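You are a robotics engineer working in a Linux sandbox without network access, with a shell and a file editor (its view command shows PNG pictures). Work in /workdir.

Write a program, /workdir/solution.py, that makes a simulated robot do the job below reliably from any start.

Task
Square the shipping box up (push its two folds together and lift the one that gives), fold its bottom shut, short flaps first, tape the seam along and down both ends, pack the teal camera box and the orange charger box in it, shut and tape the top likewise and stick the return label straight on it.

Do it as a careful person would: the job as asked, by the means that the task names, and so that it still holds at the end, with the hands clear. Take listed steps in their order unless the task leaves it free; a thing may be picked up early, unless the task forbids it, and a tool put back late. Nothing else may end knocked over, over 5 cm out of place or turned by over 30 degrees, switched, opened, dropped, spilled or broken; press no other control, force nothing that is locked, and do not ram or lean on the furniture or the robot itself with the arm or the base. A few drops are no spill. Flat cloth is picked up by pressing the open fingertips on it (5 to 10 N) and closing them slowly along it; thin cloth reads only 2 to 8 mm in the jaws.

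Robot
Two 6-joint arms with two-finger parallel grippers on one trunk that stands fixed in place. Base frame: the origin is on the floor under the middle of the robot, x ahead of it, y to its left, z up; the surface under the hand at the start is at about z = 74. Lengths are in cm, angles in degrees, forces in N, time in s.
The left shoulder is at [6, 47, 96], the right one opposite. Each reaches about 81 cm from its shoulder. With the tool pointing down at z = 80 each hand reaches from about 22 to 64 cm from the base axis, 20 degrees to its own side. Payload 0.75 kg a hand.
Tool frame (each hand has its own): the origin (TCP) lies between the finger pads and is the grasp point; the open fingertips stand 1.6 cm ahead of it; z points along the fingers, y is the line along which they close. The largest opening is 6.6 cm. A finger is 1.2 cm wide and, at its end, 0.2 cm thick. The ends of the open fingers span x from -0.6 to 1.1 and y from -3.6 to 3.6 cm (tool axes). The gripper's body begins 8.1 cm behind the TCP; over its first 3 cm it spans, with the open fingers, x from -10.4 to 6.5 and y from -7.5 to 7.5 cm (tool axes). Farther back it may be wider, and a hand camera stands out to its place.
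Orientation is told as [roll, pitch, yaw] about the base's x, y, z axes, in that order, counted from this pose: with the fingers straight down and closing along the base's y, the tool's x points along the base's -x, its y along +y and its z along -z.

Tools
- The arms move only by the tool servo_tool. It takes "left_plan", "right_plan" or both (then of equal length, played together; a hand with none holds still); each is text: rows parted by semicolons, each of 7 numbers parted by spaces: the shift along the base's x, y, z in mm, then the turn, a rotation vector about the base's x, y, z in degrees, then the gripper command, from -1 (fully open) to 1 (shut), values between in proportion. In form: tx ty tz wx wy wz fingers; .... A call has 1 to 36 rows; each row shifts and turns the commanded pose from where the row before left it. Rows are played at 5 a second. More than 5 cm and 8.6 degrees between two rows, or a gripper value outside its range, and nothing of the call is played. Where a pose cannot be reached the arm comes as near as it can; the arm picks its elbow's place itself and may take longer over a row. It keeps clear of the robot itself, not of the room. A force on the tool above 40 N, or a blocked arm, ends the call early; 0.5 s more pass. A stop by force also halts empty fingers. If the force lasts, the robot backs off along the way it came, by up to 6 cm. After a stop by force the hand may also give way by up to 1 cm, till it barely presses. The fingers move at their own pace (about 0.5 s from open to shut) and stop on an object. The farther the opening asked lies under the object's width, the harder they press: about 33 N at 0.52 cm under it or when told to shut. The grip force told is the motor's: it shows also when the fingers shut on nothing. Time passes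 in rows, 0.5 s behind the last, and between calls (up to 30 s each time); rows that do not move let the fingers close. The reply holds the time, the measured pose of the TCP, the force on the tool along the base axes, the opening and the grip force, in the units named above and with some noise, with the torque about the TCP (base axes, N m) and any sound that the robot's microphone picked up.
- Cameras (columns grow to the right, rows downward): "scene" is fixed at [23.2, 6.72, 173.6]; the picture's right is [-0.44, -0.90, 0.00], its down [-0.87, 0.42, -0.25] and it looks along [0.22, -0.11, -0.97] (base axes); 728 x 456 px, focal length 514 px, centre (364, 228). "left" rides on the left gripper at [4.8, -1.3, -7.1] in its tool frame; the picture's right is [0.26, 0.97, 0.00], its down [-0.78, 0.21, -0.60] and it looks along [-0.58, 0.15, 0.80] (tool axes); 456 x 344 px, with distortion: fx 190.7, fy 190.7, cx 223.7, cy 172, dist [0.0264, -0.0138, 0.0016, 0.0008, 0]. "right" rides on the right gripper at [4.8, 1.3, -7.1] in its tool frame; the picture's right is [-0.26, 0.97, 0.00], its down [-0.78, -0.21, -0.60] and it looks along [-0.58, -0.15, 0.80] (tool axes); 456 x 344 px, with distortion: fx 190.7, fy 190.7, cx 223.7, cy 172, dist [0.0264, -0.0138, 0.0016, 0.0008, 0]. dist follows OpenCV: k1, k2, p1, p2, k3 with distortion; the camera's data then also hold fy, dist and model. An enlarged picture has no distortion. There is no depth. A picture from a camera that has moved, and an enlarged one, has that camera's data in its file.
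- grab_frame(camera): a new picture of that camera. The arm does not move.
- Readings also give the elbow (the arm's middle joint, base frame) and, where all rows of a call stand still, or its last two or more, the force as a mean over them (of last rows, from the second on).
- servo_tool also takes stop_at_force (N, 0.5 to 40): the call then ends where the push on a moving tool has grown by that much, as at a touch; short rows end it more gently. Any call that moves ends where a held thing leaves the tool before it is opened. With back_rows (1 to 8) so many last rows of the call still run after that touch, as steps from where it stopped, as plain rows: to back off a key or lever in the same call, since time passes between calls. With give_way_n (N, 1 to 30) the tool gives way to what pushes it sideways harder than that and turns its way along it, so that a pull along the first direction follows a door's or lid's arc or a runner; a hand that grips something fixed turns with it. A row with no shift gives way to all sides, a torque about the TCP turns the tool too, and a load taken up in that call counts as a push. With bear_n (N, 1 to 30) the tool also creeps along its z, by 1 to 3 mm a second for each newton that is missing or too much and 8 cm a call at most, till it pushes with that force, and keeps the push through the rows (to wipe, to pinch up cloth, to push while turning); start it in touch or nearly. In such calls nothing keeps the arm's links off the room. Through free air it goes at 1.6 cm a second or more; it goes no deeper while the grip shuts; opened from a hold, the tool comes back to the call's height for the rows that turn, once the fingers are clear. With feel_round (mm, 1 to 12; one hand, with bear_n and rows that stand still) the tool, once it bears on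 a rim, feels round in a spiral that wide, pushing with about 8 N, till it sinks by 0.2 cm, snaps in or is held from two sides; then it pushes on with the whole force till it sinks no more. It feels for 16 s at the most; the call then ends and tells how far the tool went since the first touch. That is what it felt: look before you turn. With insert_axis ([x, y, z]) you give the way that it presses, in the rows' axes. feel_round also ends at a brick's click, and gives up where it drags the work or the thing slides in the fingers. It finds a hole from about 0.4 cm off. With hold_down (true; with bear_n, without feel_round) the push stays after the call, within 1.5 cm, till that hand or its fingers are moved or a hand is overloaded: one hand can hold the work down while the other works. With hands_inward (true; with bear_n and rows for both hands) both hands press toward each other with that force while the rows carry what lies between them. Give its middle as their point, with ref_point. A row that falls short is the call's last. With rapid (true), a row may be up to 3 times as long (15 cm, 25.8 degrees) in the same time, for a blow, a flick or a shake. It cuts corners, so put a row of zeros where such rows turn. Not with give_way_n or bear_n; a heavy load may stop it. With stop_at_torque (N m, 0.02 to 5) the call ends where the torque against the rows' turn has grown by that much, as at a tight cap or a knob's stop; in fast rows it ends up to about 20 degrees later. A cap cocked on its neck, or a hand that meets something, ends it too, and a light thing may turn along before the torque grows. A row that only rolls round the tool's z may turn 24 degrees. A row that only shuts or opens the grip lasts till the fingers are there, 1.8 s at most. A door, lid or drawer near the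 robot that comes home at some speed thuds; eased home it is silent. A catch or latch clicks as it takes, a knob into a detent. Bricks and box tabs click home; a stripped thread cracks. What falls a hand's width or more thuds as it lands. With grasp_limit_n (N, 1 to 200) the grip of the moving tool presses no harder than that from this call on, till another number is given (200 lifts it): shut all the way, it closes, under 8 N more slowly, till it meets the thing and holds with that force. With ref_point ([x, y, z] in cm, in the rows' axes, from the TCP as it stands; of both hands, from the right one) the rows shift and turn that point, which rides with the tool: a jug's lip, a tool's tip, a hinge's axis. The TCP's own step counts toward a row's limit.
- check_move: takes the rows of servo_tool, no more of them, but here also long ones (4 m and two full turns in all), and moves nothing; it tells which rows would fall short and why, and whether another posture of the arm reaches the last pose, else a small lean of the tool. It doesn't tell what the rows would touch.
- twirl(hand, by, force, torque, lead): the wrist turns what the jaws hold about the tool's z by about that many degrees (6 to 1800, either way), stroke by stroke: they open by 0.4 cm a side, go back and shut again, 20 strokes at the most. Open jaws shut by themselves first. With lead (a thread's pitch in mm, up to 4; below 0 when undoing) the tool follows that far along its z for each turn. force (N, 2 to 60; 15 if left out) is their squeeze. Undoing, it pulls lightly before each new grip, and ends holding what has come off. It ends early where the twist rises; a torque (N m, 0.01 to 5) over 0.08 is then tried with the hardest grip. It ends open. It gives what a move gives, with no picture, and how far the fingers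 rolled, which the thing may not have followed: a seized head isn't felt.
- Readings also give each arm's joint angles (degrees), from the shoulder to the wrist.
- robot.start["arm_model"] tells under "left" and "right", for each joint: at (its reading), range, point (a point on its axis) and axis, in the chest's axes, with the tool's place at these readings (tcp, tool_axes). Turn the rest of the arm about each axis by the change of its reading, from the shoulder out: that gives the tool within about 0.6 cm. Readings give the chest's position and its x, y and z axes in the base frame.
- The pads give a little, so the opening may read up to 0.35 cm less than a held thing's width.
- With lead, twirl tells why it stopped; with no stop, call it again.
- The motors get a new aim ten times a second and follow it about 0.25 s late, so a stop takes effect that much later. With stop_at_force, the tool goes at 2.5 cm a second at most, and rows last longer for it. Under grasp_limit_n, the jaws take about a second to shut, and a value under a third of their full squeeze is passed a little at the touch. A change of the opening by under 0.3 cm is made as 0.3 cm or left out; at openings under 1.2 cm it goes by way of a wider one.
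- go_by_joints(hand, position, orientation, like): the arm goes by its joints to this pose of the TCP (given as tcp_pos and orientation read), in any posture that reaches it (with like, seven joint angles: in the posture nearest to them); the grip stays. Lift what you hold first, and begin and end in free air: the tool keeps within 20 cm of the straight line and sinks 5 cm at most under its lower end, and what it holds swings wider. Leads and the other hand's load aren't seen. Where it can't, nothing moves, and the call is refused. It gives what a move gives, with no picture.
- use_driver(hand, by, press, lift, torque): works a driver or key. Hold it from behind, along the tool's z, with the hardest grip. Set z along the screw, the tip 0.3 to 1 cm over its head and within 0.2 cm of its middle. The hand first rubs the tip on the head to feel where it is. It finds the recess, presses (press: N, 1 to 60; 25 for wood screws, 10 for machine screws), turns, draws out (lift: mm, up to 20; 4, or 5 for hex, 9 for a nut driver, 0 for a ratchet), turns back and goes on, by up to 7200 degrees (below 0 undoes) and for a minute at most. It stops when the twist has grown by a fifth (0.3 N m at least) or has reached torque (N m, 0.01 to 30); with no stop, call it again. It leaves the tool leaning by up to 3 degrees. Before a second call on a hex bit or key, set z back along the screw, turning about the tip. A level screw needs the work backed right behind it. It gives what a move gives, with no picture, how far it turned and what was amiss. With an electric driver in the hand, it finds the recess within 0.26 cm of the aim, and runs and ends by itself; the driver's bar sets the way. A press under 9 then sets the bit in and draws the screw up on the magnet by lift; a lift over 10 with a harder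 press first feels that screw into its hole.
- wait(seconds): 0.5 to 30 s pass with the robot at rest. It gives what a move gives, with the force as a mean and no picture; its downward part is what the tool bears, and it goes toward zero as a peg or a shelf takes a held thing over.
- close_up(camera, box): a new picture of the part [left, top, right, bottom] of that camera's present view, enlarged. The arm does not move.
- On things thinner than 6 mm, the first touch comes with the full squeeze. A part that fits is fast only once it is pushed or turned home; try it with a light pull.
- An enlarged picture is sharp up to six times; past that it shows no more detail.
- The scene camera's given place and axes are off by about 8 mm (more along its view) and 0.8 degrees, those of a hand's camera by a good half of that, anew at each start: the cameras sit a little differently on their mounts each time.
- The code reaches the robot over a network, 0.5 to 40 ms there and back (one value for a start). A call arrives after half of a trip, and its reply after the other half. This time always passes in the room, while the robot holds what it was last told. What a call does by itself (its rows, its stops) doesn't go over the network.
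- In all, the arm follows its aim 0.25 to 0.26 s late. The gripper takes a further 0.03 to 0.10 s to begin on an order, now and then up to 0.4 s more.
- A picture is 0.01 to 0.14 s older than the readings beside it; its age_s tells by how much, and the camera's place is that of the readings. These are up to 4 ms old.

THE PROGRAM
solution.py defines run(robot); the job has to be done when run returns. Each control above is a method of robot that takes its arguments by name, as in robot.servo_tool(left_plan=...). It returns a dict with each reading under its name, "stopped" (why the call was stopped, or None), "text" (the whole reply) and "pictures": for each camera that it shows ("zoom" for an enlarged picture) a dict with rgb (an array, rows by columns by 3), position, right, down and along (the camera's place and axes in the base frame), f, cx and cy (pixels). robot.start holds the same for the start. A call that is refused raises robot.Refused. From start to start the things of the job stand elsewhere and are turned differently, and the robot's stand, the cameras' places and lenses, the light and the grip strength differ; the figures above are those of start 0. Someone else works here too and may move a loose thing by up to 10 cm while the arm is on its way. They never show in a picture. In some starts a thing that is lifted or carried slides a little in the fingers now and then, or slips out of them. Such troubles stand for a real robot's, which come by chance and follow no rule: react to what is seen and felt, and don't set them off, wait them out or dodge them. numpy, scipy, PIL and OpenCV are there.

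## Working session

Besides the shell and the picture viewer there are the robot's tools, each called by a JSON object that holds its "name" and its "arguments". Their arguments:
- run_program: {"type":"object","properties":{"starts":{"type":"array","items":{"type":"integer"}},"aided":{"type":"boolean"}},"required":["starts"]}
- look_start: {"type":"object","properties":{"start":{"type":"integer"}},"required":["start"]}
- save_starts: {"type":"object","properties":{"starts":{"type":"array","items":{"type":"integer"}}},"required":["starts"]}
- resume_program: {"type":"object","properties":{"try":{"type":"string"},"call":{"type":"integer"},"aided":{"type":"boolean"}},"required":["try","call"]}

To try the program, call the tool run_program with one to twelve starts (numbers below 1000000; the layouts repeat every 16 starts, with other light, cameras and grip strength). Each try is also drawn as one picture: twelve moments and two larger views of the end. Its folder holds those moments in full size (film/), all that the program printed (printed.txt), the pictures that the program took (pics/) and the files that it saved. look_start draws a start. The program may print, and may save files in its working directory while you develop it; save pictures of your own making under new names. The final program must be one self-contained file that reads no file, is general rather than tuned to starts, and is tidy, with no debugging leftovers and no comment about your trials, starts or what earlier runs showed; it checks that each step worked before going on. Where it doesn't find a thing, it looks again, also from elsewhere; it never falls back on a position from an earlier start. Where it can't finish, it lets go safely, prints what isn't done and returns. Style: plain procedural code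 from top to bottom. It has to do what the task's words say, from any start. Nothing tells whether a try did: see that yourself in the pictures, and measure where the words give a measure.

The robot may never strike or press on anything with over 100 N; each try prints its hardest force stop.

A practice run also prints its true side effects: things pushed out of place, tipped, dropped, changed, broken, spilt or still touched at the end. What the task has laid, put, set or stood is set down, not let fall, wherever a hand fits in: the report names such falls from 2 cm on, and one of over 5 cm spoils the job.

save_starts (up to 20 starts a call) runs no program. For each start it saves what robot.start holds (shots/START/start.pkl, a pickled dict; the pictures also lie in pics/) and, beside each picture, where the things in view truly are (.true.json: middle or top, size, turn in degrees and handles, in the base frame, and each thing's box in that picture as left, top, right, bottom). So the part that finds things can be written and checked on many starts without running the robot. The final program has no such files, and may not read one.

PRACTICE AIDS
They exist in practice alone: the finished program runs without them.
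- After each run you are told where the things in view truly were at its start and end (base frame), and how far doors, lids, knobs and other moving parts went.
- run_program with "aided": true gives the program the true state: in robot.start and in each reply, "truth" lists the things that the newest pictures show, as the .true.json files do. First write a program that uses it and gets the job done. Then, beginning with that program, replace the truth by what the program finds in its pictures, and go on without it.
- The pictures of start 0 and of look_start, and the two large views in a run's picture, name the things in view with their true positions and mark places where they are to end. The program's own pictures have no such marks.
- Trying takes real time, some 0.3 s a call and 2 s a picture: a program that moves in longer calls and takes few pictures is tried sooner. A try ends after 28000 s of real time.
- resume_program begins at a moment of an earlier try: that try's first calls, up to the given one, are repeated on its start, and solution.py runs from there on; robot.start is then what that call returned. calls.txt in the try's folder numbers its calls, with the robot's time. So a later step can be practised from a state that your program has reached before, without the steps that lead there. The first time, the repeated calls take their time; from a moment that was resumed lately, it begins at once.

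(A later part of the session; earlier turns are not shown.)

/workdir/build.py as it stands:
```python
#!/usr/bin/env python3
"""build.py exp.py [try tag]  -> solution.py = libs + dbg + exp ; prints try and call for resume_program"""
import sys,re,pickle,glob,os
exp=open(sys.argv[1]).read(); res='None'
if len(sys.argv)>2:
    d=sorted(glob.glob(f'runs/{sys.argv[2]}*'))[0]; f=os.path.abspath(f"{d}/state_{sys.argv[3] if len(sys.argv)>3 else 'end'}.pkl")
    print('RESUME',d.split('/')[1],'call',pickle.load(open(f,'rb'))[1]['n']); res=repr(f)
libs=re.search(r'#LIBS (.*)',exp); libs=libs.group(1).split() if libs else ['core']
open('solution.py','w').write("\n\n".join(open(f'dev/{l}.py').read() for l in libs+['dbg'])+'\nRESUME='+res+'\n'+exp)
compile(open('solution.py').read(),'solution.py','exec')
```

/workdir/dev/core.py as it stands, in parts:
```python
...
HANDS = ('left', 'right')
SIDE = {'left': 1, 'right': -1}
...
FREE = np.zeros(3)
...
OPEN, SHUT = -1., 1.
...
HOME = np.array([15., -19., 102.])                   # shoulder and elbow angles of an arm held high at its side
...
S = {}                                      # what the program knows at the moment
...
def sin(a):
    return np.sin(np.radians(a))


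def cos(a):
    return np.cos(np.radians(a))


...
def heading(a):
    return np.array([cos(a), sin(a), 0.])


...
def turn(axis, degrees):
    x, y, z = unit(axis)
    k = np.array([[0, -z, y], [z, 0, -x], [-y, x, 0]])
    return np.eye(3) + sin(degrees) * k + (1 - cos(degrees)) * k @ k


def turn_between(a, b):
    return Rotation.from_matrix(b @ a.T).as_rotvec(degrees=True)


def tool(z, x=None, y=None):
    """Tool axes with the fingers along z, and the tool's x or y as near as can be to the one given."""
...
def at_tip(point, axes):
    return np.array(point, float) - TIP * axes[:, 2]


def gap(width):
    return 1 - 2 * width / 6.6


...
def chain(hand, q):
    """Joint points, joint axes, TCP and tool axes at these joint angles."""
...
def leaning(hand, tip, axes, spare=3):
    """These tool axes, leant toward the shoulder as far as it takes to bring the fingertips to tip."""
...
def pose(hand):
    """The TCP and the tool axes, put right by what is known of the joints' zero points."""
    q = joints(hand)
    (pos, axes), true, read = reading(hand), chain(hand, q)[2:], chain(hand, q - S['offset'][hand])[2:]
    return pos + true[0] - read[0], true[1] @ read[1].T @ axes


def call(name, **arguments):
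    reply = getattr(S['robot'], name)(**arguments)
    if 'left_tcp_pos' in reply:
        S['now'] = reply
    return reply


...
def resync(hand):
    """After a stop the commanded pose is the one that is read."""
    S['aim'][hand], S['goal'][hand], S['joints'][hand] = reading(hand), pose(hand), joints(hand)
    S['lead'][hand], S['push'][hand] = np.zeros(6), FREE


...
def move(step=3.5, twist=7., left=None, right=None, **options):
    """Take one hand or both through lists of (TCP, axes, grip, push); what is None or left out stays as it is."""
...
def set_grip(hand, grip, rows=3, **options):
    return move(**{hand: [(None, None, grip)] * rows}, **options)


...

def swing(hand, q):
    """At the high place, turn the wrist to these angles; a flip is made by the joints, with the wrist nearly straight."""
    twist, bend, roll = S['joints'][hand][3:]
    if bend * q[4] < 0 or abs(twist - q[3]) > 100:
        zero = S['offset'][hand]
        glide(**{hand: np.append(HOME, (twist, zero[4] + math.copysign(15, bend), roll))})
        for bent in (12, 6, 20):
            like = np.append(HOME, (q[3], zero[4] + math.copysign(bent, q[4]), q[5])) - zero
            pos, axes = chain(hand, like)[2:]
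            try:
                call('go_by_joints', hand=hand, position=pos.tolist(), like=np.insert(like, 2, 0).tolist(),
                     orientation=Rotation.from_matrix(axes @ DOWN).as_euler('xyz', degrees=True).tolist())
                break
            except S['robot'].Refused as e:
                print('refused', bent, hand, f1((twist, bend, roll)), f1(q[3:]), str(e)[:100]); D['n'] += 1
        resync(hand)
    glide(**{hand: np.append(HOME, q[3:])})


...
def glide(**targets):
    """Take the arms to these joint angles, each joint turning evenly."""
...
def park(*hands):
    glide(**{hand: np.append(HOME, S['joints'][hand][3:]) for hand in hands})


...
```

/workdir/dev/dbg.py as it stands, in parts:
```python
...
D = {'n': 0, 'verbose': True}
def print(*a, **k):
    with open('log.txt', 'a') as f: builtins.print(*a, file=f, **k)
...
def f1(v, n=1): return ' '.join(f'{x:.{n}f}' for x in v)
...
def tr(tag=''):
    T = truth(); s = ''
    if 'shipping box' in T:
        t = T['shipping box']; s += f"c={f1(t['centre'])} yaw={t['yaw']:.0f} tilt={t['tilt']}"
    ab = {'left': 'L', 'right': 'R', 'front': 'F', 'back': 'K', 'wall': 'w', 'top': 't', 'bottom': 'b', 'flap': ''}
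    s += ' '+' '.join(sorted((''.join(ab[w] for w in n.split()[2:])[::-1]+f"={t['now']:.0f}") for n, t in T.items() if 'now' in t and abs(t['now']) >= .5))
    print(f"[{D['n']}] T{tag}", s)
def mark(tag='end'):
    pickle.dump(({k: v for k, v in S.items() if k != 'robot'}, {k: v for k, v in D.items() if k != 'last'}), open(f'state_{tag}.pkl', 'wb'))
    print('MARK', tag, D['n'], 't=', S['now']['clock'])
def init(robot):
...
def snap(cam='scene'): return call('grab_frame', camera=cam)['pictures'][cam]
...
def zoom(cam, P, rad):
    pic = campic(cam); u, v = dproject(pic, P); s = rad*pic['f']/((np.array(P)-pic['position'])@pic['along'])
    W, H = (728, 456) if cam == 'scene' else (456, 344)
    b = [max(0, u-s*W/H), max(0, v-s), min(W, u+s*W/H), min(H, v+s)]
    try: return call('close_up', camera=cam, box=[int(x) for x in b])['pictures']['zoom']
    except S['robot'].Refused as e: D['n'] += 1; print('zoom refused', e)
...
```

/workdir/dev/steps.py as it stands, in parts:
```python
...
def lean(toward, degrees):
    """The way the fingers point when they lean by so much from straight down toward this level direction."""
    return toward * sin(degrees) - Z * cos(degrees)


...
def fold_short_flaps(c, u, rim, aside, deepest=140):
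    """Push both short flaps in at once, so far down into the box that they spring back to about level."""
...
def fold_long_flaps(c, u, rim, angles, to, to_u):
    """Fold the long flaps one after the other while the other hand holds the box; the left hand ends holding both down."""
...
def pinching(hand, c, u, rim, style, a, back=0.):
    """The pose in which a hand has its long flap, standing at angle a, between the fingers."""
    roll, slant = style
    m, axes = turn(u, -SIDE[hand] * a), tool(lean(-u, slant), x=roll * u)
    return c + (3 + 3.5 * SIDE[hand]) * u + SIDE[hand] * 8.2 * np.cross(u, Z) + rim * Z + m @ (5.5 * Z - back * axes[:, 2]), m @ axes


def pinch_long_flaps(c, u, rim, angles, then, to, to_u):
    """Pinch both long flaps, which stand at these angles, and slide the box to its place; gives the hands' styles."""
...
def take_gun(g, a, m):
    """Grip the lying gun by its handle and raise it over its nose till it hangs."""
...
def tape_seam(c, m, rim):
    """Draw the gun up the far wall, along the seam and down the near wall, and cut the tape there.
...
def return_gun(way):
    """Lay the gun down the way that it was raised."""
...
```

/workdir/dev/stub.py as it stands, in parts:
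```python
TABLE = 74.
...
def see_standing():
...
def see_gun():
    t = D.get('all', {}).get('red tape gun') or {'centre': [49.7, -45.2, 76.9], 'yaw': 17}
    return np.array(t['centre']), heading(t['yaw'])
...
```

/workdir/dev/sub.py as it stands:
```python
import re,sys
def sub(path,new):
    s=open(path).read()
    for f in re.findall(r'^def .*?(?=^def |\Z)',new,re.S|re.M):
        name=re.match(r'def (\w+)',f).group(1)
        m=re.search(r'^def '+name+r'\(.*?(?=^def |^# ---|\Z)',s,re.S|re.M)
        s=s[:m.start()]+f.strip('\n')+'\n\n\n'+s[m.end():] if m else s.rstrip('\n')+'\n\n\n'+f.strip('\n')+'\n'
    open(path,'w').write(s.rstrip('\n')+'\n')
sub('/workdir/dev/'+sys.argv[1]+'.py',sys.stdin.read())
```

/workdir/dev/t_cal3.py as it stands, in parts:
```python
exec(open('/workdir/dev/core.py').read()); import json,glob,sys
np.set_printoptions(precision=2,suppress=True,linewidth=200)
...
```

View /workdir/pics/m.png

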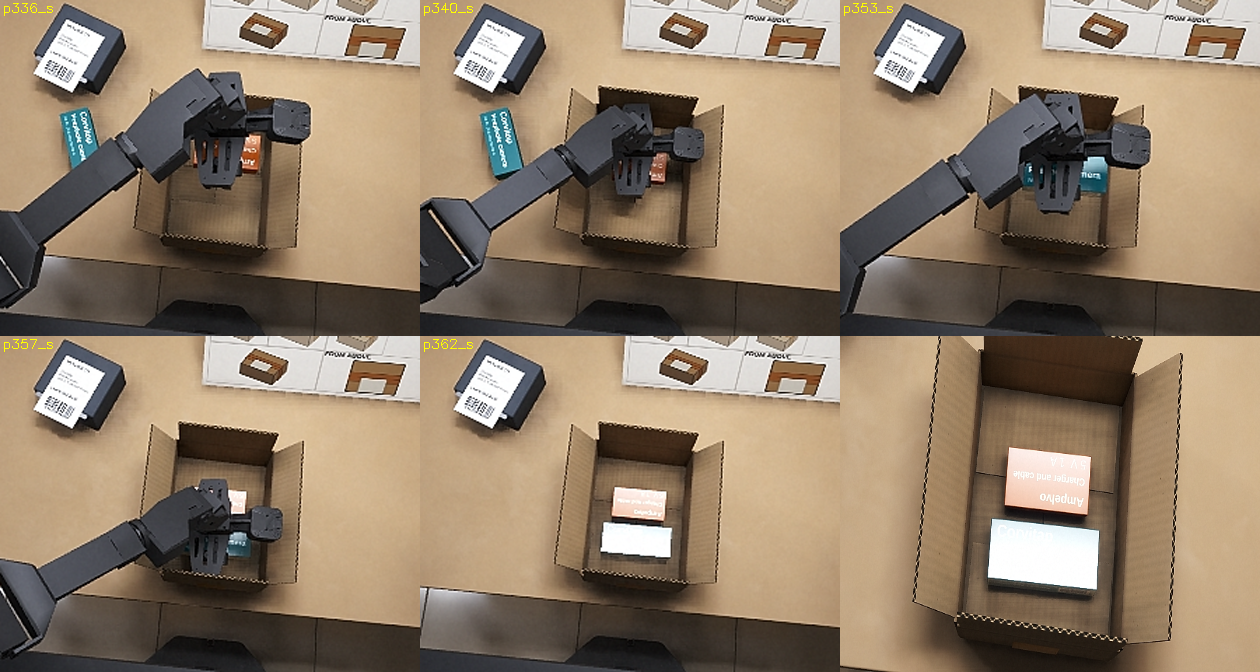

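```bash
cd /workdir && python3 - <<'E'
import json,glob,numpy as np
from scipy.spatial.transform import Rotation as Rot
np.set_printoptions(precision=2,suppress=True,linewidth=200)
DOWN=np.diag([-1,1,-1.])
for l in open(glob.glob(f'runs/093*/data.jsonl')[0]):
    j=json.loads(l); r=j['r']
    if j['n']<310 or j['n']>334: continue
    h='left'
    R=Rot.from_euler('xyz',r[h+'_orientation'],degrees=True).as_matrix()@DOWN
    a=j['aim'][h]; e=np.array(r[h+'_tcp_pos'])-a[0]; eR=Rot.from_matrix(np.array(a[1]).T@R).as_rotvec(degrees=True)
    s=''
    if j['name']=='go_by_joints':
        k=j['kw']; h=k['hand']; R=Rot.from_euler('xyz',r[h+'_orientation'],degrees=True).as_matrix()@DOWN; Rq=Rot.from_euler('xyz',k['orientation'],degrees=True).as_matrix()@DOWN
        s=f"{h} vs asked {np.array(r[h+'_tcp_pos'])-k['position']} {Rot.from_matrix(Rq.T@R).as_rotvec(degrees=True)} like {np.round(k['like'])} "+r['text'][:0]
    print(j['n'],j['name'][:5],e,eR,np.round(r[h+'_joint angles']),s)
E
```

```text
310 servo [ 0.47 -0.29 -1.01] [ 0.78  1.05 -0.95] [ 15. -20.   0. 102. -85. -64.  51.] 
312 servo [ 0.3  -0.07 -0.96] [1.21 1.44 0.08] [ 15. -20.   0. 102. -90. -15.  55.] 
313 go_by [ 3.29  6.38 -5.94] [-23.49  13.04 -80.59] [ 15. -19.   0. 102. -26.  12.  73.] left vs asked [ 0.05 -0.06 -0.13] [-0.06  0.04  0.44] like [ 15. -19.   0. 102. -26.  12.  73.] 
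314 servo [ 0.13 -0.07 -0.7 ] [-0.4   0.61  0.09] [ 14. -20.   0. 102. -25.  68.  73.] 
315 servo [ 0.1  -0.06 -0.69] [-0.56  0.58  0.01] [ 14. -20.   0. 102. -25.  68.  73.] 
316 go_by [ 0.09 -0.05 -0.67] [-0.56  0.58  0.01] [ 13. -19.   0. 102.  -3.  12.  50.] right vs asked [ 0.09  0.17 -0.31] [-0.13  0.26 -0.  ] like [ 13. -19.   0. 102.  -3.  12.  50.] 
317 servo [ 0.09 -0.05 -0.65] [-0.46  0.58  0.01] [ 14. -20.   0. 102. -25.  68.  73.] 
318 servo [-0.32  0.16 -0.73] [-0.56  0.41 -0.03] [ 69.  27.   0.  74. -26.  69.  73.] 
319 servo [-0.21  0.09 -0.27] [-0.26  0.49 -0.09] [ 65.  34.   0.  76. -27.  60.  74.] 
320 servo [-0.18  0.05 -0.34] [-0.27  0.29  0.08] [ 65.  34.   0.  76. -27.  60.  74.] 
322 servo [-0.22 -0.14 -0.1 ] [-0.01  0.18 -0.44] [ 60.  18.   0. 102. -31.  50.  80.] 
324 servo [-0.23  0.83 -1.43] [ 0.93  1.14 -1.69] [ 47.   7.   0. 130. -15.  -1.  73.] 
326 servo [ 0.11  0.32 -0.79] [ 1.72  0.48 -1.86] [ 48.  -9.   0. 136.   0.   8.  58.] 
327 servo [ 0.56  0.1  -1.84] [ 0.74  1.35 -1.78] [ 13. -20.   0. 104.   8.   8.  51.] 
330 servo [ 0.2   0.41 -0.43] [ 3.12 -0.07 -2.2 ] [  15.  -19.    0.  100.   10.   71. -135.] 
331 servo [0.04 0.46 0.02] [ 2.83  0.26 -1.99] [  34.   13.    0.  108.   10.   71. -135.] 
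332 servo [-0.07  0.37 -0.06] [ 2.74 -0.16 -1.48] [  34.   24.    0.  112.   12.   56. -138.] 
333 servo [-0.16  0.43 -0.12] [ 3.12 -0.24 -1.95] [  34.   28.    0.  113.   12.   52. -139.] 
334 servo [-0.15  0.41 -0.16] [ 3.03 -0.24 -1.95] [  34.   28.    0.  113.   13.   52. -139.] 
```

```bash
cd /workdir && grep -n "fold_short_flaps(" runs/052_start3/solution.py; ./l 052 150 | head -30; grep -n "def exp" -A12 runs/052_start3/solution.py
```

```text
503:def fold_short_flaps(c, u, rim, aside, deepest=155):
706:    fold_short_flaps(c,u,18.1,2.5); park(*HANDS); mark('short')
== 052_start3
[121] T c=39.2 -14.6 87.1 yaw=-19 tilt=90 bF=1 bK=-88 bR=0 wK=92 wL=88 wR=88
[42.  -6.9 74. ] [-0.95  0.33 -0.  ]
[130] L p=34.4 -1.8 98.7 e=-0.1 -0.1 0.1 eR=-0 -0 -0 F=-8 13 -1 w=0.0
[130] R p=50.7 -8.4 98.0 e=0.2 -0.6 -0.5 eR=-1 1 -0 F=-1 -5 2 w=0.0
[131] T c=38.9 -14.4 87.1 yaw=-18 tilt=90 bF=1 bK=-88 bL=36 bR=38 tF=1 tK=0 wK=92 wL=88 wR=88
[132] L p=36.9 -2.5 94.7 e=0.1 -0.1 0.2 eR=-0 -0 -0 F=-7 13 0 w=0.0
[132] R p=48.7 -7.1 94.7 e=0.2 -0.3 0.2 eR=-0 -0 -0 F=-11 -10 1 w=0.0
[133] T c=38.8 -14.2 87.1 yaw=-19 tilt=90 bF=1 bK=-88 bL=81 bR=76 tK=2 wK=92 wL=88 wR=88
[134] L p=35.0 -1.5 88.4 e=0.1 0.4 -0.3 eR=1 0 -0 F=6 -6 5 w=0.0
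[134] R p=50.4 -6.9 88.8 e=-0.3 0.4 0.1 eR=0 -0 1 F=-12 -7 1 w=0.0
[135] T c=38.9 -14.0 87.1 yaw=-18 tilt=90 bF=1 bK=-88 bL=155 bR=148 tK=3 wK=93 wL=87 wR=87
MARK short 138 t= 236.8
[139] T c=38.8 -14.2 87.1 yaw=-18 tilt=90 bF=1 bK=-88 bL=103 bR=103 wK=92 wL=88 wR=88
[41.7 -6.5 74. ] [-0.95  0.31 -0.  ]
[148] L p=36.9 10.7 90.6 e=0.0 0.2 0.1 eR=-0 -0 -0 F=-5 6 3 w=0.0
[148] R p=42.0 -15.4 96.0 e=-0.1 -0.1 -0.6 eR=-1 1 -0 F=9 5 10 w=0.24
[149] T c=38.8 -14.1 87.1 yaw=-18 tilt=90 bF=1 bK=-88 bL=100 bR=100 tK=1 wK=92 wL=88 wR=88
[169] L p=37.0 -1.0 94.3 e=0.1 -0.1 0.7 eR=-1 -0 0 F=-3 2 22 w=0.0
[169] R p=42.1 -15.5 96.0 e=0.0 -0.3 -0.6 eR=-1 1 0 F=1 -1 5 w=0.24
[170] T c=38.9 -14.4 87.1 yaw=-17 tilt=90 bF=1 bK=90 bL=96 bR=92 tF=2 tK=1 wK=92 wL=88 wR=88
MARK far 170 t= 283.3
[173] L p=37.0 -1.1 94.3 e=0.2 -0.1 0.7 eR=-1 -0 0 F=-3 1 23 w=0.0
[173] R p=41.2 -18.1 100.2 e=0.0 -0.0 0.2 eR=0 -1 0 F=-7 -5 1 w=0.0
[174] T c=38.9 -14.4 87.1 yaw=-17 tilt=90 bF=1 bK=90 bL=96 bR=93 tF=2 tK=1 wK=92 wL=88 wR=88
[184] L p=37.8 -0.3 93.5 e=0.9 0.7 -0.0 eR=-0 -0 1 F=1 2 19 w=0.0
[184] R p=43.1 -11.2 93.0 e=-0.3 -0.2 -0.6 eR=-1 1 0 F=-1 -2 13 w=0.0
[185] T c=42.5 -9.4 87.1 yaw=-8 tilt=91 bF=2 bK=91 bL=97 bR=103 tF=-3 tK=18 tL=2 wK=91 wL=89 wR=89
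MARK near 185 t= 300.2
[186] L p=35.5 -4.7 92.8 e=-0.0 0.3 -0.7 eR=1 -0 -0 F=4 -3 13 w=0.0
703:def exp(robot):
704-    init(robot)
705-    c,u,v=see_standing(); print(c,u)
706-    fold_short_flaps(c,u,18.1,2.5); park(*HANDS); mark('short')
707-    c,u,v=see_standing(); print(c,u)
708-    fold_long_flaps(c,u,18.1,-88); park('right'); show(); print(see_standing()); mark('shut')
```

```bash
cd /workdir && python3 dev/sub.py core <<'E'
def swing(hand, q):
    """At the high place, turn the wrist to these angles; a flip is made by the joints, with the wrist nearly straight."""
    twist, bend, roll = S['joints'][hand][3:]
    if bend * q[4] < 0 or abs(twist - q[3]) > 100:
        zero = S['offset'][hand][4]
        glide(**{hand: np.append(HOME, (twist, zero + math.copysign(15, bend), roll))})
        any(by_joints(hand, np.append(HOME, (q[3], zero + math.copysign(bent, q[4]), q[5]))) for bent in (12, 6, 20))
    glide(**{hand: np.append(HOME, q[3:])})
    (pos, axes), goal = pose(hand), S['goal'][hand]
    if np.linalg.norm(pos - goal[0]) > .7 or np.linalg.norm(turn_between(axes, goal[1])) > 1.6:
        by_joints(hand, np.append(HOME, q[3:])); print('resync', hand, f1(pos - goal[0]), f1(turn_between(axes, goal[1])))
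E
python3 - <<'E'
s=open('/workdir/dev/core.py').read()
new='''def by_joints(hand, q):
    """Send the arm to these joint angles, which also clears any drift of the commanded pose; tells whether it went."""
    like = q - S['offset'][hand]
    pos, axes = chain(hand, like)[2:]
    try:
        call('go_by_joints', hand=hand, position=pos.tolist(), like=np.insert(like, 2, 0).tolist(),
             orientation=Rotation.from_matrix(axes @ DOWN).as_euler('xyz', degrees=True).tolist())
    except S['robot'].Refused as e:
        print('refused', hand, f1(q), str(e)[:100]); D['n'] += 1
        return False
    resync(hand)
    return True


def swing('''
s=s.replace('def swing(',new,1)
open('/workdir/dev/core.py','w').write(s)
E
python3 dev/sub.py steps <<'E'
def slide_box(c, u, rim, angles, to, to_u):
    styles = pinch_long_flaps(c, u, rim, angles, angles, to, to_u)
    move(**{hand: [(None, None, gap(4.5))] * 3 + [pinching(hand, to, to_u, rim, styles[hand], a, 7)] for hand, a in zip(HANDS, angles)}, step=2)
E
cat > dev/e39.py <<'E'
#LIBS core stub steps
def exp(robot):
    init(robot)
    c, u, v = see_standing()
    slide_box(c,u,10.3,(-25,-25),np.array([42,-7,TABLE]),heading(160)); park(*HANDS); mark('back')
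    c, u, v = see_standing()
    fold_short_flaps(c,u,10.3,2.5); park(*HANDS); mark('short')
    c, u, v = see_standing(); zoom('scene',c+8*Z,14)
    fold_long_flaps(c,u,10.3,(-25,-25),np.array([42,-11,TABLE]),heading(174)); mark('shut')
    c, m, v = see_standing(); S['box'] = c, m
    set_grip('right',OPEN,grasp_limit_n=200)
    S['way'] = take_gun(*see_gun(), m); mark('gun')
    tape_seam(c, m, 10.5); mark('taped')
    return_gun(S['way'])
    move(left=[(None,None,None,FREE),(S['goal']['left'][0]+4*Z+4*v,)]); park(*HANDS); print(see_standing()); mark('done')
    zoom('scene',c+8*Z,14)
E
python3 build.py dev/e39.py 093 packed && SS='[(42,3,180),(42,-7,160),(42,-7,160),(42,-11,174)]' python3 dry.py 3
```

```text
RESUME 093_start3 call 362
left [27, 18, 37, 9]
right [32, 32, 37, 32]
resync left -0.4 -0.0 1.2 0.9 1.7 -0.0
resync right -0.3 -0.3 1.8 -0.6 2.3 0.4
MARK back 374 t= 21.399999999999967
resync left -0.4 0.3 0.9 -0.2 1.3 -0.0
resync right -0.2 0.2 1.1 -0.7 1.5 -0.4
  !![385] right other arm 3.9
  !![385] left other arm 3.8
  !![388] left other arm 3.4
  !![388] right other arm 2.8
MARK short 389 t= 75.90000000000016
left [16, 16, 29, 9]
right [9, 9, 22, 16]
resync left -0.3 0.1 1.1 0.9 1.5 -0.3
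resync right -0.3 -0.1 1.0 -0.4 1.6 0.1
resync right -0.5 0.0 0.9 -0.6 1.0 -0.4
MARK right 415 t= 125.80000000000065
resync left -0.6 -0.0 0.9 0.6 1.1 0.4
MARK left 430 t= 153.4999999999997
MARK shut 433 t= 159.6999999999994
resync right -0.1 -0.0 0.7 -0.3 1.1 0.0
gun unseen
gun unseen
gun unseen
gun unseen
gun unseen
MARK gun 461 t= 188.99999999999827
MARK beside 462 t= 193.89999999999802
MARK aside 485 t= 216.29999999999708
MARK top 493 t= 230.4999999999964
MARK down 521 t= 246.69999999999587
MARK taped 536 t= 260.6999999999953
gun unseen
(array([ 42., -11.,  74.]), array([-0.99,  0.1 ,  0.  ]), array([0.1 , 0.99, 0.  ]))
MARK done 546 t= 283.7999999999942

dry t= 284
```

{"name": "resume_program", "arguments": {"try": "093_start3", "call": 362, "aided": true}}

```text
start 3: the program ran to its end; ended at 764 s after 67 calls; force stops 1, the hardest at 40 N; side effects: parcel is still touched; parcel back top is still touched; picture: runs/094_start3/film.png
truly, at the start (base frame, cm): shipping box middle [41.5, 0.0, 74.2], turned -70.0 degrees; teal camera box middle [47.2, 26.9, 76.1], turned -158.0 degrees; shipping box inside top [37.3, -1.5, 82.3], turned -70.0 degrees; orange charger box middle [33.0, 24.6, 75.7], turned 14.0 degrees; return label middle [61.4, 30.5, 81.5], turned -112.0 degrees; shipping box left bottom flap middle [32.3, -0.1, 74.8], turned to 0.0 degrees (shut 90.0, open 0.0); shipping box front bottom flap middle [32.9, -3.1, 74.2], turned to 0.0 degrees (shut 90.0, open 0.0); shipping box left wall middle [40.5, 2.8, 74.8], turned to 2.0 degrees (shut 90.0, open 0.0); shipping box back bottom flap middle [38.3, -18.2, 75.1], turned to 0.0 degrees (shut 90.0, open 0.0); shipping box back wall middle [46.9, -15.1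, 75.1], turned to 178.0 degrees (shut 90.0, open 0.0); shipping box left top flap middle [48.7, 5.8, 74.8], turned to 0.0 degrees (shut 90.0, open 0.0); shipping box front top flap middle [50.1, 3.0, 74.2], turned to 0.0 degrees (shut 90.0, open 0.0); shipping box back top flap middle [55.5, -12.0, 75.1], turned to 0.0 degrees (shut 90.0, open 0.0); label feeder middle [63.8, 29.5, 77.7], turned -112.0 degrees
truly, at the end (base frame, cm): shipping box middle [47.6, -14.9, 78.7], turned -178.0 degrees; teal camera box middle [43.6, -8.7, 79.0], turned -88.0 degrees; shipping box inside top [47.2, -5.6, 78.1], turned -178.0 degrees; orange charger box middle [49.3, -9.4, 78.0], turned 92.0 degrees; return label middle [61.4, 30.5, 81.5], turned -112.0 degrees; shipping box back top flap middle [47.4, -4.6, 93.5], turned to 10.4 degrees (shut 90.0, open 0.0); shipping box front top flap middle [47.7, -18.6, 87.1], turned to 3.2 degrees (shut 90.0, open 0.0); shipping box back wall middle [47.2, -0.1, 85.6], turned to 89.1 degrees (shut 90.0, open 0.0); shipping box right top flap middle [40.3, -10.2, 87.2], turned to 76.7 degrees (shut 90.0, open 0.0); shipping box front bottom flap middle [47.3, -9.1, 75.8], turned to 90.0 degrees (shut 90.0, open 0.0); shipping box right wall middle [36.2, -7.9, 82.1], turned to 90.9 degrees (shut 90.0, open 0.0); shipping box left top flap middle [54.6, -9.3, 86.8], turned to 83.8 degrees (shut 90.0, open 0.0); shipping box back bottom flap middle [47.3, -1.6, 79.3], turned to 89.9 degrees (shut 90.0, open 0.0); shipping box left bottom flap middle [54.4, -5.2, 77.9], turned to 89.7 degrees (shut 90.0, open 0.0); shipping box left wall middle [58.6, -7.0, 82.1], turned to 90.9 degrees (shut 90.0, open 0.0); red tape gun middle [51.1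, -44.6, 76.9], turned 16.0 degrees
truly, parts that move: shipping box left bottom flap turns from 90 (shut) to 0 (open) degrees: 0 at the start, 0 to 95.1 on the way, 89.7 at the end; shipping box front bottom flap turns from 90 (shut) to 0 (open) degrees: 0 at the start, 0 to 90.4 on the way, 90 at the end; shipping box left wall turns from 90 (shut) to 0 (open) degrees: 2 at the start, 2 to 91.2 on the way, 90.9 at the end; shipping box back bottom flap turns from 90 (shut) to 0 (open) degrees: 0 at the start, 0 to 90.5 on the way, 89.9 at the end; shipping box back wall turns from 90 (shut) to 0 (open) degrees: 178 at the start, 88.8 to 178 on the way, 89.1 at the end; shipping box left top flap turns from 90 (shut) to 0 (open) degrees: 0 at the start, -0.5 to 139 on the way, 83.8 at the end; shipping box front top flap turns from 90 (shut) to 0 (open) degrees: 0 at the start, -32.6 to 19 on the way, 3.2 at the end; shipping box back top flap turns from 90 (shut) to 0 (open) degrees: 0 at the start, -34 to 10.7 on the way, 10.4 at the end
```

```bash
cd /workdir && ./l 094 140 | sed 's/bF=90 bK=90 //; s/b[LR]=9[0-9] //g'
```

```text
== 094_start3
[363] T c=41.9 -5.3 79.2 yaw=180 tilt=90 tF=-24 tK=-26 tL=-0 wK=89
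left [28, 18, 37, 9]
right [32, 32, 37, 32]
resync left -0.1 0.4 0.2 3.4 0.9 0.6
resync right -0.2 -0.3 1.5 -0.8 2.0 0.7
[370] L p=35.9 13.4 90.3 e=0.3 0.0 1.0 eR=-1 -1 0 F=-6 8 0 w=0.25
[370] R p=43.2 -7.8 89.8 e=0.5 -0.2 0.5 eR=0 -1 0 F=-6 -8 -0 w=0.28
[371] T c=42.3 -5.4 79.4 yaw=-180 tilt=90 tF=-24 tK=-23 tL=-0 wK=89 wL=91 wR=91
[372] L p=39.8 5.6 90.2 e=0.3 0.5 0.9 eR=-0 -1 0 F=-1 6 5 w=0.25
[372] R p=39.1 -17.2 89.6 e=0.3 -0.1 0.3 eR=0 -1 0 F=4 1 7 w=0.26
[373] T c=39.1 -14.4 79.2 yaw=160 tilt=90 tF=-25 tK=-24 tL=-0 wK=89 wL=91 wR=91
MARK back 375 t= 635.1
[376] T c=39.1 -14.4 79.2 yaw=160 tilt=90 tF=-24 tK=-24 tL=-0
resync left -0.4 0.2 1.2 -0.1 -0.5 -0.1
resync right -0.1 0.0 0.7 -0.5 1.0 -0.0
[383] L p=34.3 -1.5 91.2 e=-0.1 -0.2 0.4 eR=-1 -0 -0 F=-7 12 2 w=0.0
[383] R p=50.6 -8.3 90.7 e=0.2 -0.5 -0.1 eR=0 0 -1 F=-9 -10 0 w=0.0
[384] T c=39.1 -14.4 79.2 yaw=160 tilt=90 tF=-24 tK=-24 tL=37 tR=31 wK=89 wL=91 wR=91
[385] L p=37.0 -2.4 87.3 e=0.2 -0.2 0.6 eR=-1 -1 -0 F=-6 10 4 w=0.0
[385] R p=48.5 -7.0 86.8 e=0.2 -0.3 0.1 eR=-0 -0 -0 F=-15 -13 2 w=0.0
[386] T c=39.1 -14.4 79.2 yaw=160 tilt=90 tF=-24 tK=-24 tL=80 tR=75 wK=89 wR=91
[387] L p=36.6 -2.0 82.8 e=0.8 -0.1 1.0 eR=-2 -1 0 F=-4 8 5 w=0.0
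[387] R p=49.4 -6.8 81.4 e=-0.2 0.1 -0.3 eR=-0 0 0 F=16 15 2 w=0.0
[388] T c=39.1 -14.3 79.2 yaw=160 tilt=90 tF=-24 tK=-28 tL=139 tR=127 wK=89 wR=91
MARK short 391 t= 688.9
[392] T c=39.1 -14.3 79.2 yaw=160 tilt=90 tF=-24 tL=84 tR=77 wR=91
left [16, 16, 29, 8]
right [9, 9, 22, 16]
[398] L p=39.7 5.5 89.6 e=0.3 0.0 0.3 eR=0 -0 0 F=-7 8 -0 w=0.25
[398] R p=39.0 -16.7 89.5 e=0.2 0.1 0.2 eR=0 -1 1 F=-4 -4 -0 w=0.28
[399] T c=39.4 -14.3 79.4 yaw=160 tilt=90 tF=-24 tK=-23 tL=84 tR=77 wK=89 wL=91 wR=91
[400] L p=36.7 0.2 89.6 e=0.0 0.0 0.3 eR=0 0 0 F=0 1 4 w=0.24
[400] R p=41.2 -21.5 89.3 e=-0.2 -0.0 0.0 eR=0 -0 1 F=-1 1 3 w=0.26
[401] T c=41.1 -19.0 79.3 yaw=174 tilt=90 tF=-24 tK=-24 tL=84 tR=77 wK=89 wL=91 wR=91
[402] L p=37.0 0.4 89.6 e=0.3 0.3 0.3 eR=0 0 0 F=-1 4 7 w=0.25
[402] R p=43.0 -17.1 90.0 e=1.0 -1.2 1.4 eR=-0 -1 -1 F=-11 -16 13 w=1.18
[403] T c=42.3 -18.9 79.9 yaw=175 tilt=93 tF=19 tK=-20 tL=85 tR=78 wK=91 wL=89 wR=89
[404] T c=41.6 -19.1 79.2 yaw=173 tilt=90 tF=3 tK=-24 tL=84 tR=77 wK=91 wL=89 wR=89
resync right -0.2 0.0 0.9 -1.0 0.6 -0.0
[412] T c=41.6 -19.1 79.2 yaw=173 tilt=90 tF=3 tK=-24 tL=84 tR=77 wK=91 wL=89 wR=89
[413] L p=37.2 0.6 89.6 e=0.6 0.4 0.3 eR=0 0 1 F=-1 6 9 w=0.25
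[413] R p=41.2 -18.5 90.6 e=1.5 -2.0 0.2 eR=-0 -0 -3 F=-8 -16 4 w=0.0
[414] T c=42.5 -18.7 80.1 yaw=175 tilt=93 tF=17 tK=-20 tL=85 tR=77 wK=91 wL=89 wR=89
[415] L p=37.7 1.0 89.6 e=1.1 0.9 0.4 eR=0 1 3 F=-1 6 8 w=0.39
[415] R p=44.1 -18.4 85.3 e=2.7 -3.6 -0.3 eR=-1 0 -5 F=2 -16 14 w=0.0
[416] T c=46.0 -16.7 79.2 yaw=-176 tilt=90 tF=4 tK=-21 tL=84 tR=77 wK=91 wL=89 wR=89
MARK right 416 t= 738.6
[417] L p=37.6 -0.6 90.0 e=1.2 1.1 0.2 eR=1 1 4 F=-10 21 -1 w=0.37
[417] R p=44.1 -18.3 85.3 e=2.7 -3.6 -0.4 eR=-1 0 -6 F=2 -14 12 w=0.0
[418] T c=46.0 -16.6 79.2 yaw=-176 tilt=90 tF=4 tK=-3 tL=84 tR=77 wK=91 wL=89 wR=89
[419] T c=46.7 -12.4 79.2 yaw=-167 tilt=90 tF=3 tK=-15 tL=84 tR=76 wK=91 wL=89 wR=89
[426] T c=46.8 -13.3 79.2 yaw=-171 tilt=83 tF=3 tK=6 tL=84 tR=76 wK=91 wL=89 wR=89
[427] L p=43.3 -1.0 93.5 e=2.5 1.7 2.0 eR=-2 -1 3 F=-10 21 14 w=0.0
[427] R p=42.7 -17.7 83.8 e=1.2 -3.0 -1.8 eR=-3 1 -4 F=0 -12 0 w=0.0
[428] T c=47.2 -14.1 78.8 yaw=-175 tilt=68 tF=3 tK=6 tL=84 tR=76 wK=91 wL=89 wR=89
[429] >> stopped in row 11 (left hand): the force on the tool passed its limit at 40 N (the readings are from after the stop); the commanded
[429] L p=44.6 -2.6 94.0 e=0.0 0.0 0.0 eR=0 0 0 F=3 -2 1 w=0.01
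[429] R p=43.0 -18.6 83.5 e=1.6 -3.8 -2.1 eR=-3 2 -4 F=1 -1 -0 w=0.0
ABORT
```

```bash
cd /workdir && cat > dev/e40.py <<'E'
#LIBS core stub steps
def exp(robot):
    init(robot)
    c=np.array([41.9,-6.7,74]); u=heading(160); v=np.cross(u,Z); rim=10.3; aside=2.5
    def pushing(hand, a, off=0.):
        out = SIDE[hand] * u
        radius, outer = np.interp(a, (0, 40, 90), (7, 6, 5.5)), out * cos(a) + Z * sin(a)
        tip = c + 11.2 * out + aside * v + (rim - .3) * Z + radius * (Z * cos(a) - out * sin(a)) + (.6 + off) * outer
        axes = tool(lean(-out, np.interp(a, (0, 90, 150), (30, 22, 0) if hand == 'left' else (8, 12, 0))), x=-out)
        if hand == 'right':
            axes = turn(u, -np.interp(a, (0, 80, 120), (28, 12, 0))) @ axes
        axes = leaning(hand, tip, axes)
        return at_tip(tip, axes), axes, None, -outer * (0 if off else np.interp(a, (0, 12, 40, 90), (2, 6, 5, 3)))
    def up(): move(**{h: [pushing(h, a, .1) for a in (130,110, 90, 75)] for h in HANDS}, step=1.5); snap(); tr()
    def down(): move(**{h: [pushing(h, a) for a in (90,110,130,140)] for h in HANDS}, step=1.); snap(); tr()
    up(); down(); up(); down(); up(); down()
    for k in range(2): call('wait',seconds=30)
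    snap(); tr(); up(); down()
    for k in range(6): call('wait',seconds=30)
    snap(); tr(); up()
    call('wait',seconds=30); snap(); tr()
    call('wait',seconds=30); snap(); tr()
E
python3 build.py dev/e40.py 094 387
```

```text
RESUME 094_start3 call 387
```

{"name": "resume_program", "arguments": {"try": "094_start3", "call": 387, "aided": true}}

```text
start 3: the program ran to its end; ended at 980 s after 32 calls; force stops 0; side effects: none; picture: runs/095_start3/film.png
truly, at the start (base frame, cm): shipping box middle [41.5, 0.0, 74.2], turned -70.0 degrees; teal camera box middle [47.2, 26.9, 76.1], turned -158.0 degrees; shipping box inside top [37.3, -1.5, 82.3], turned -70.0 degrees; orange charger box middle [33.0, 24.6, 75.7], turned 14.0 degrees; return label middle [61.4, 30.5, 81.5], turned -112.0 degrees; shipping box left bottom flap middle [32.3, -0.1, 74.8], turned to 0.0 degrees (shut 90.0, open 0.0); shipping box front bottom flap middle [32.9, -3.1, 74.2], turned to 0.0 degrees (shut 90.0, open 0.0); shipping box left wall middle [40.5, 2.8, 74.8], turned to 2.0 degrees (shut 90.0, open 0.0); shipping box back bottom flap middle [38.3, -18.2, 75.1], turned to 0.0 degrees (shut 90.0, open 0.0); shipping box back wall middle [46.9, -15.1, 75.1], turned to 178.0 degrees (shut 90.0, open 0.0); shipping box left top flap middle [48.7, 5.8, 74.8], turned to 0.0 degrees (shut 90.0, open 0.0); shipping box front top flap middle [50.1, 3.0, 74.2], turned to 0.0 degrees (shut 90.0, open 0.0); shipping box back top flap middle [55.5, -12.0, 75.1], turned to 0.0 degrees (shut 90.0, open 0.0); label feeder middle [63.8, 29.5, 77.7], turned -112.0 degrees
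truly, at the end (base frame, cm): shipping box middle [39.1, -14.3, 79.2], turned 160.0 degrees; teal camera box middle [38.4, -5.5, 76.8], turned -109.0 degrees; shipping box inside top [41.9, -6.6, 74.8], turned 160.0 degrees; orange charger box middle [44.4, -7.6, 76.3], turned 69.0 degrees; return label middle [61.4, 30.5, 81.5], turned -112.0 degrees; shipping box right top flap middle [35.2, -4.3, 84.8], turned to 76.8 degrees (shut 90.0, open 0.0); shipping box left top flap middle [48.8, -9.0, 84.2], turned to 85.5 degrees (shut 90.0, open 0.0); shipping box back top flap middle [45.6, 2.6, 88.0], turned to -25.9 degrees (shut 90.0, open 0.0); shipping box right wall middle [31.6, -2.8, 79.2], turned to 91.1 degrees (shut 90.0, open 0.0); shipping box left wall middle [52.6, -10.5, 79.2], turned to 91.1 degrees (shut 90.0, open 0.0); shipping box back wall middle [45.0, 1.0, 79.2], turned to 88.9 degrees (shut 90.0, open 0.0); shipping box left bottom flap middle [48.8, -9.0, 74.5], turned to 89.7 degrees (shut 90.0, open 0.0); shipping box right bottom flap middle [35.3, -4.3, 74.5], turned to 89.7 degrees (shut 90.0, open 0.0); shipping box front top flap middle [38.5, -15.8, 88.0], turned to -24.1 degrees (shut 90.0, open 0.0); shipping box back bottom flap middle [43.6, -2.9, 74.2], turned to 90.0 degrees (shut 90.0, open 0.0); shipping box front bottom flap middle [40.5, -10.5, 74.2], turned to 90.0 degrees (shut 90.0, open 0.0)
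truly, parts that move: shipping box left bottom flap turns from 90 (shut) to 0 (open) degrees: 0 at the start, 0 to 90 on the way, 89.7 at the end; shipping box front bottom flap turns from 90 (shut) to 0 (open) degrees: 0 at the start, 0 to 90.3 on the way, 90 at the end; shipping box left wall turns from 90 (shut) to 0 (open) degrees: 2 at the start, 2 to 91.2 on the way, 91.1 at the end; shipping box back bottom flap turns from 90 (shut) to 0 (open) degrees: 0 at the start, 0 to 90.2 on the way, 90 at the end; shipping box back wall turns from 90 (shut) to 0 (open) degrees: 178 at the start, 88.8 to 178 on the way, 88.9 at the end; shipping box left top flap turns from 90 (shut) to 0 (open) degrees: 0 at the start, -0.5 to 141.8 on the way, 85.5 at the end; shipping box front top flap turns from 90 (shut) to 0 (open) degrees: 0 at the start, -24.6 to 0 on the way, -24.1 at the end; shipping box back top flap turns from 90 (shut) to 0 (open) degrees: 0 at the start, -29.3 to 0 on the way, -25.9 at the end
```

```bash
cd /workdir && ./l 095 140 | sed 's/bF=90 bK=90 //; s/b[LR]=9[0-9] //g'
```

```text
== 095_start3
[389] T c=39.1 -14.3 79.2 yaw=160 tilt=90 tF=-24 tK=-26 tL=78 tR=74 wK=89 wL=91 wR=91
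[391] T c=39.1 -14.3 79.2 yaw=160 tilt=90 tF=-24 tK=-26 tL=135 tR=127 wK=89 wL=91 wR=91
[393] T c=39.1 -14.3 79.2 yaw=160 tilt=90 tF=-24 tK=-26 tL=79 tR=73 wK=89 wL=91 wR=91
[395] T c=39.1 -14.3 79.2 yaw=160 tilt=90 tF=-24 tK=-28 tL=138 tR=127 wK=89 wL=91 wR=91
[397] T c=39.1 -14.3 79.2 yaw=160 tilt=90 tF=-24 tK=-26 tL=80 tR=74 wK=89 wL=91 wR=91
[399] T c=39.1 -14.3 79.2 yaw=160 tilt=90 tF=-24 tK=-26 tL=136 tR=127 wK=89 wL=91 wR=91
[402] T c=39.1 -14.3 79.2 yaw=160 tilt=90 tF=-24 tK=-26 tL=135 tR=127 wK=89 wL=91 wR=91
[404] T c=39.1 -14.3 79.2 yaw=160 tilt=90 tF=-24 tK=-26 tL=80 tR=77 wK=89 wL=91 wR=91
[406] T c=39.1 -14.3 79.2 yaw=160 tilt=90 tF=-24 tK=-29 tL=142 tR=127 wK=89 wL=91 wR=91
[413] T c=39.1 -14.3 79.2 yaw=160 tilt=90 tF=-24 tK=-26 tL=137 tR=127 wK=89 wL=91 wR=91
[415] T c=39.1 -14.3 79.2 yaw=160 tilt=90 tF=-24 tK=-26 tL=86 tR=77 wK=89 wL=91 wR=91
[417] T c=39.1 -14.3 79.2 yaw=160 tilt=90 tF=-24 tK=-26 tL=86 tR=77 wK=89 wL=91 wR=91
[419] T c=39.1 -14.3 79.2 yaw=160 tilt=90 tF=-24 tK=-26 tL=86 tR=77 wK=89 wL=91 wR=91
```

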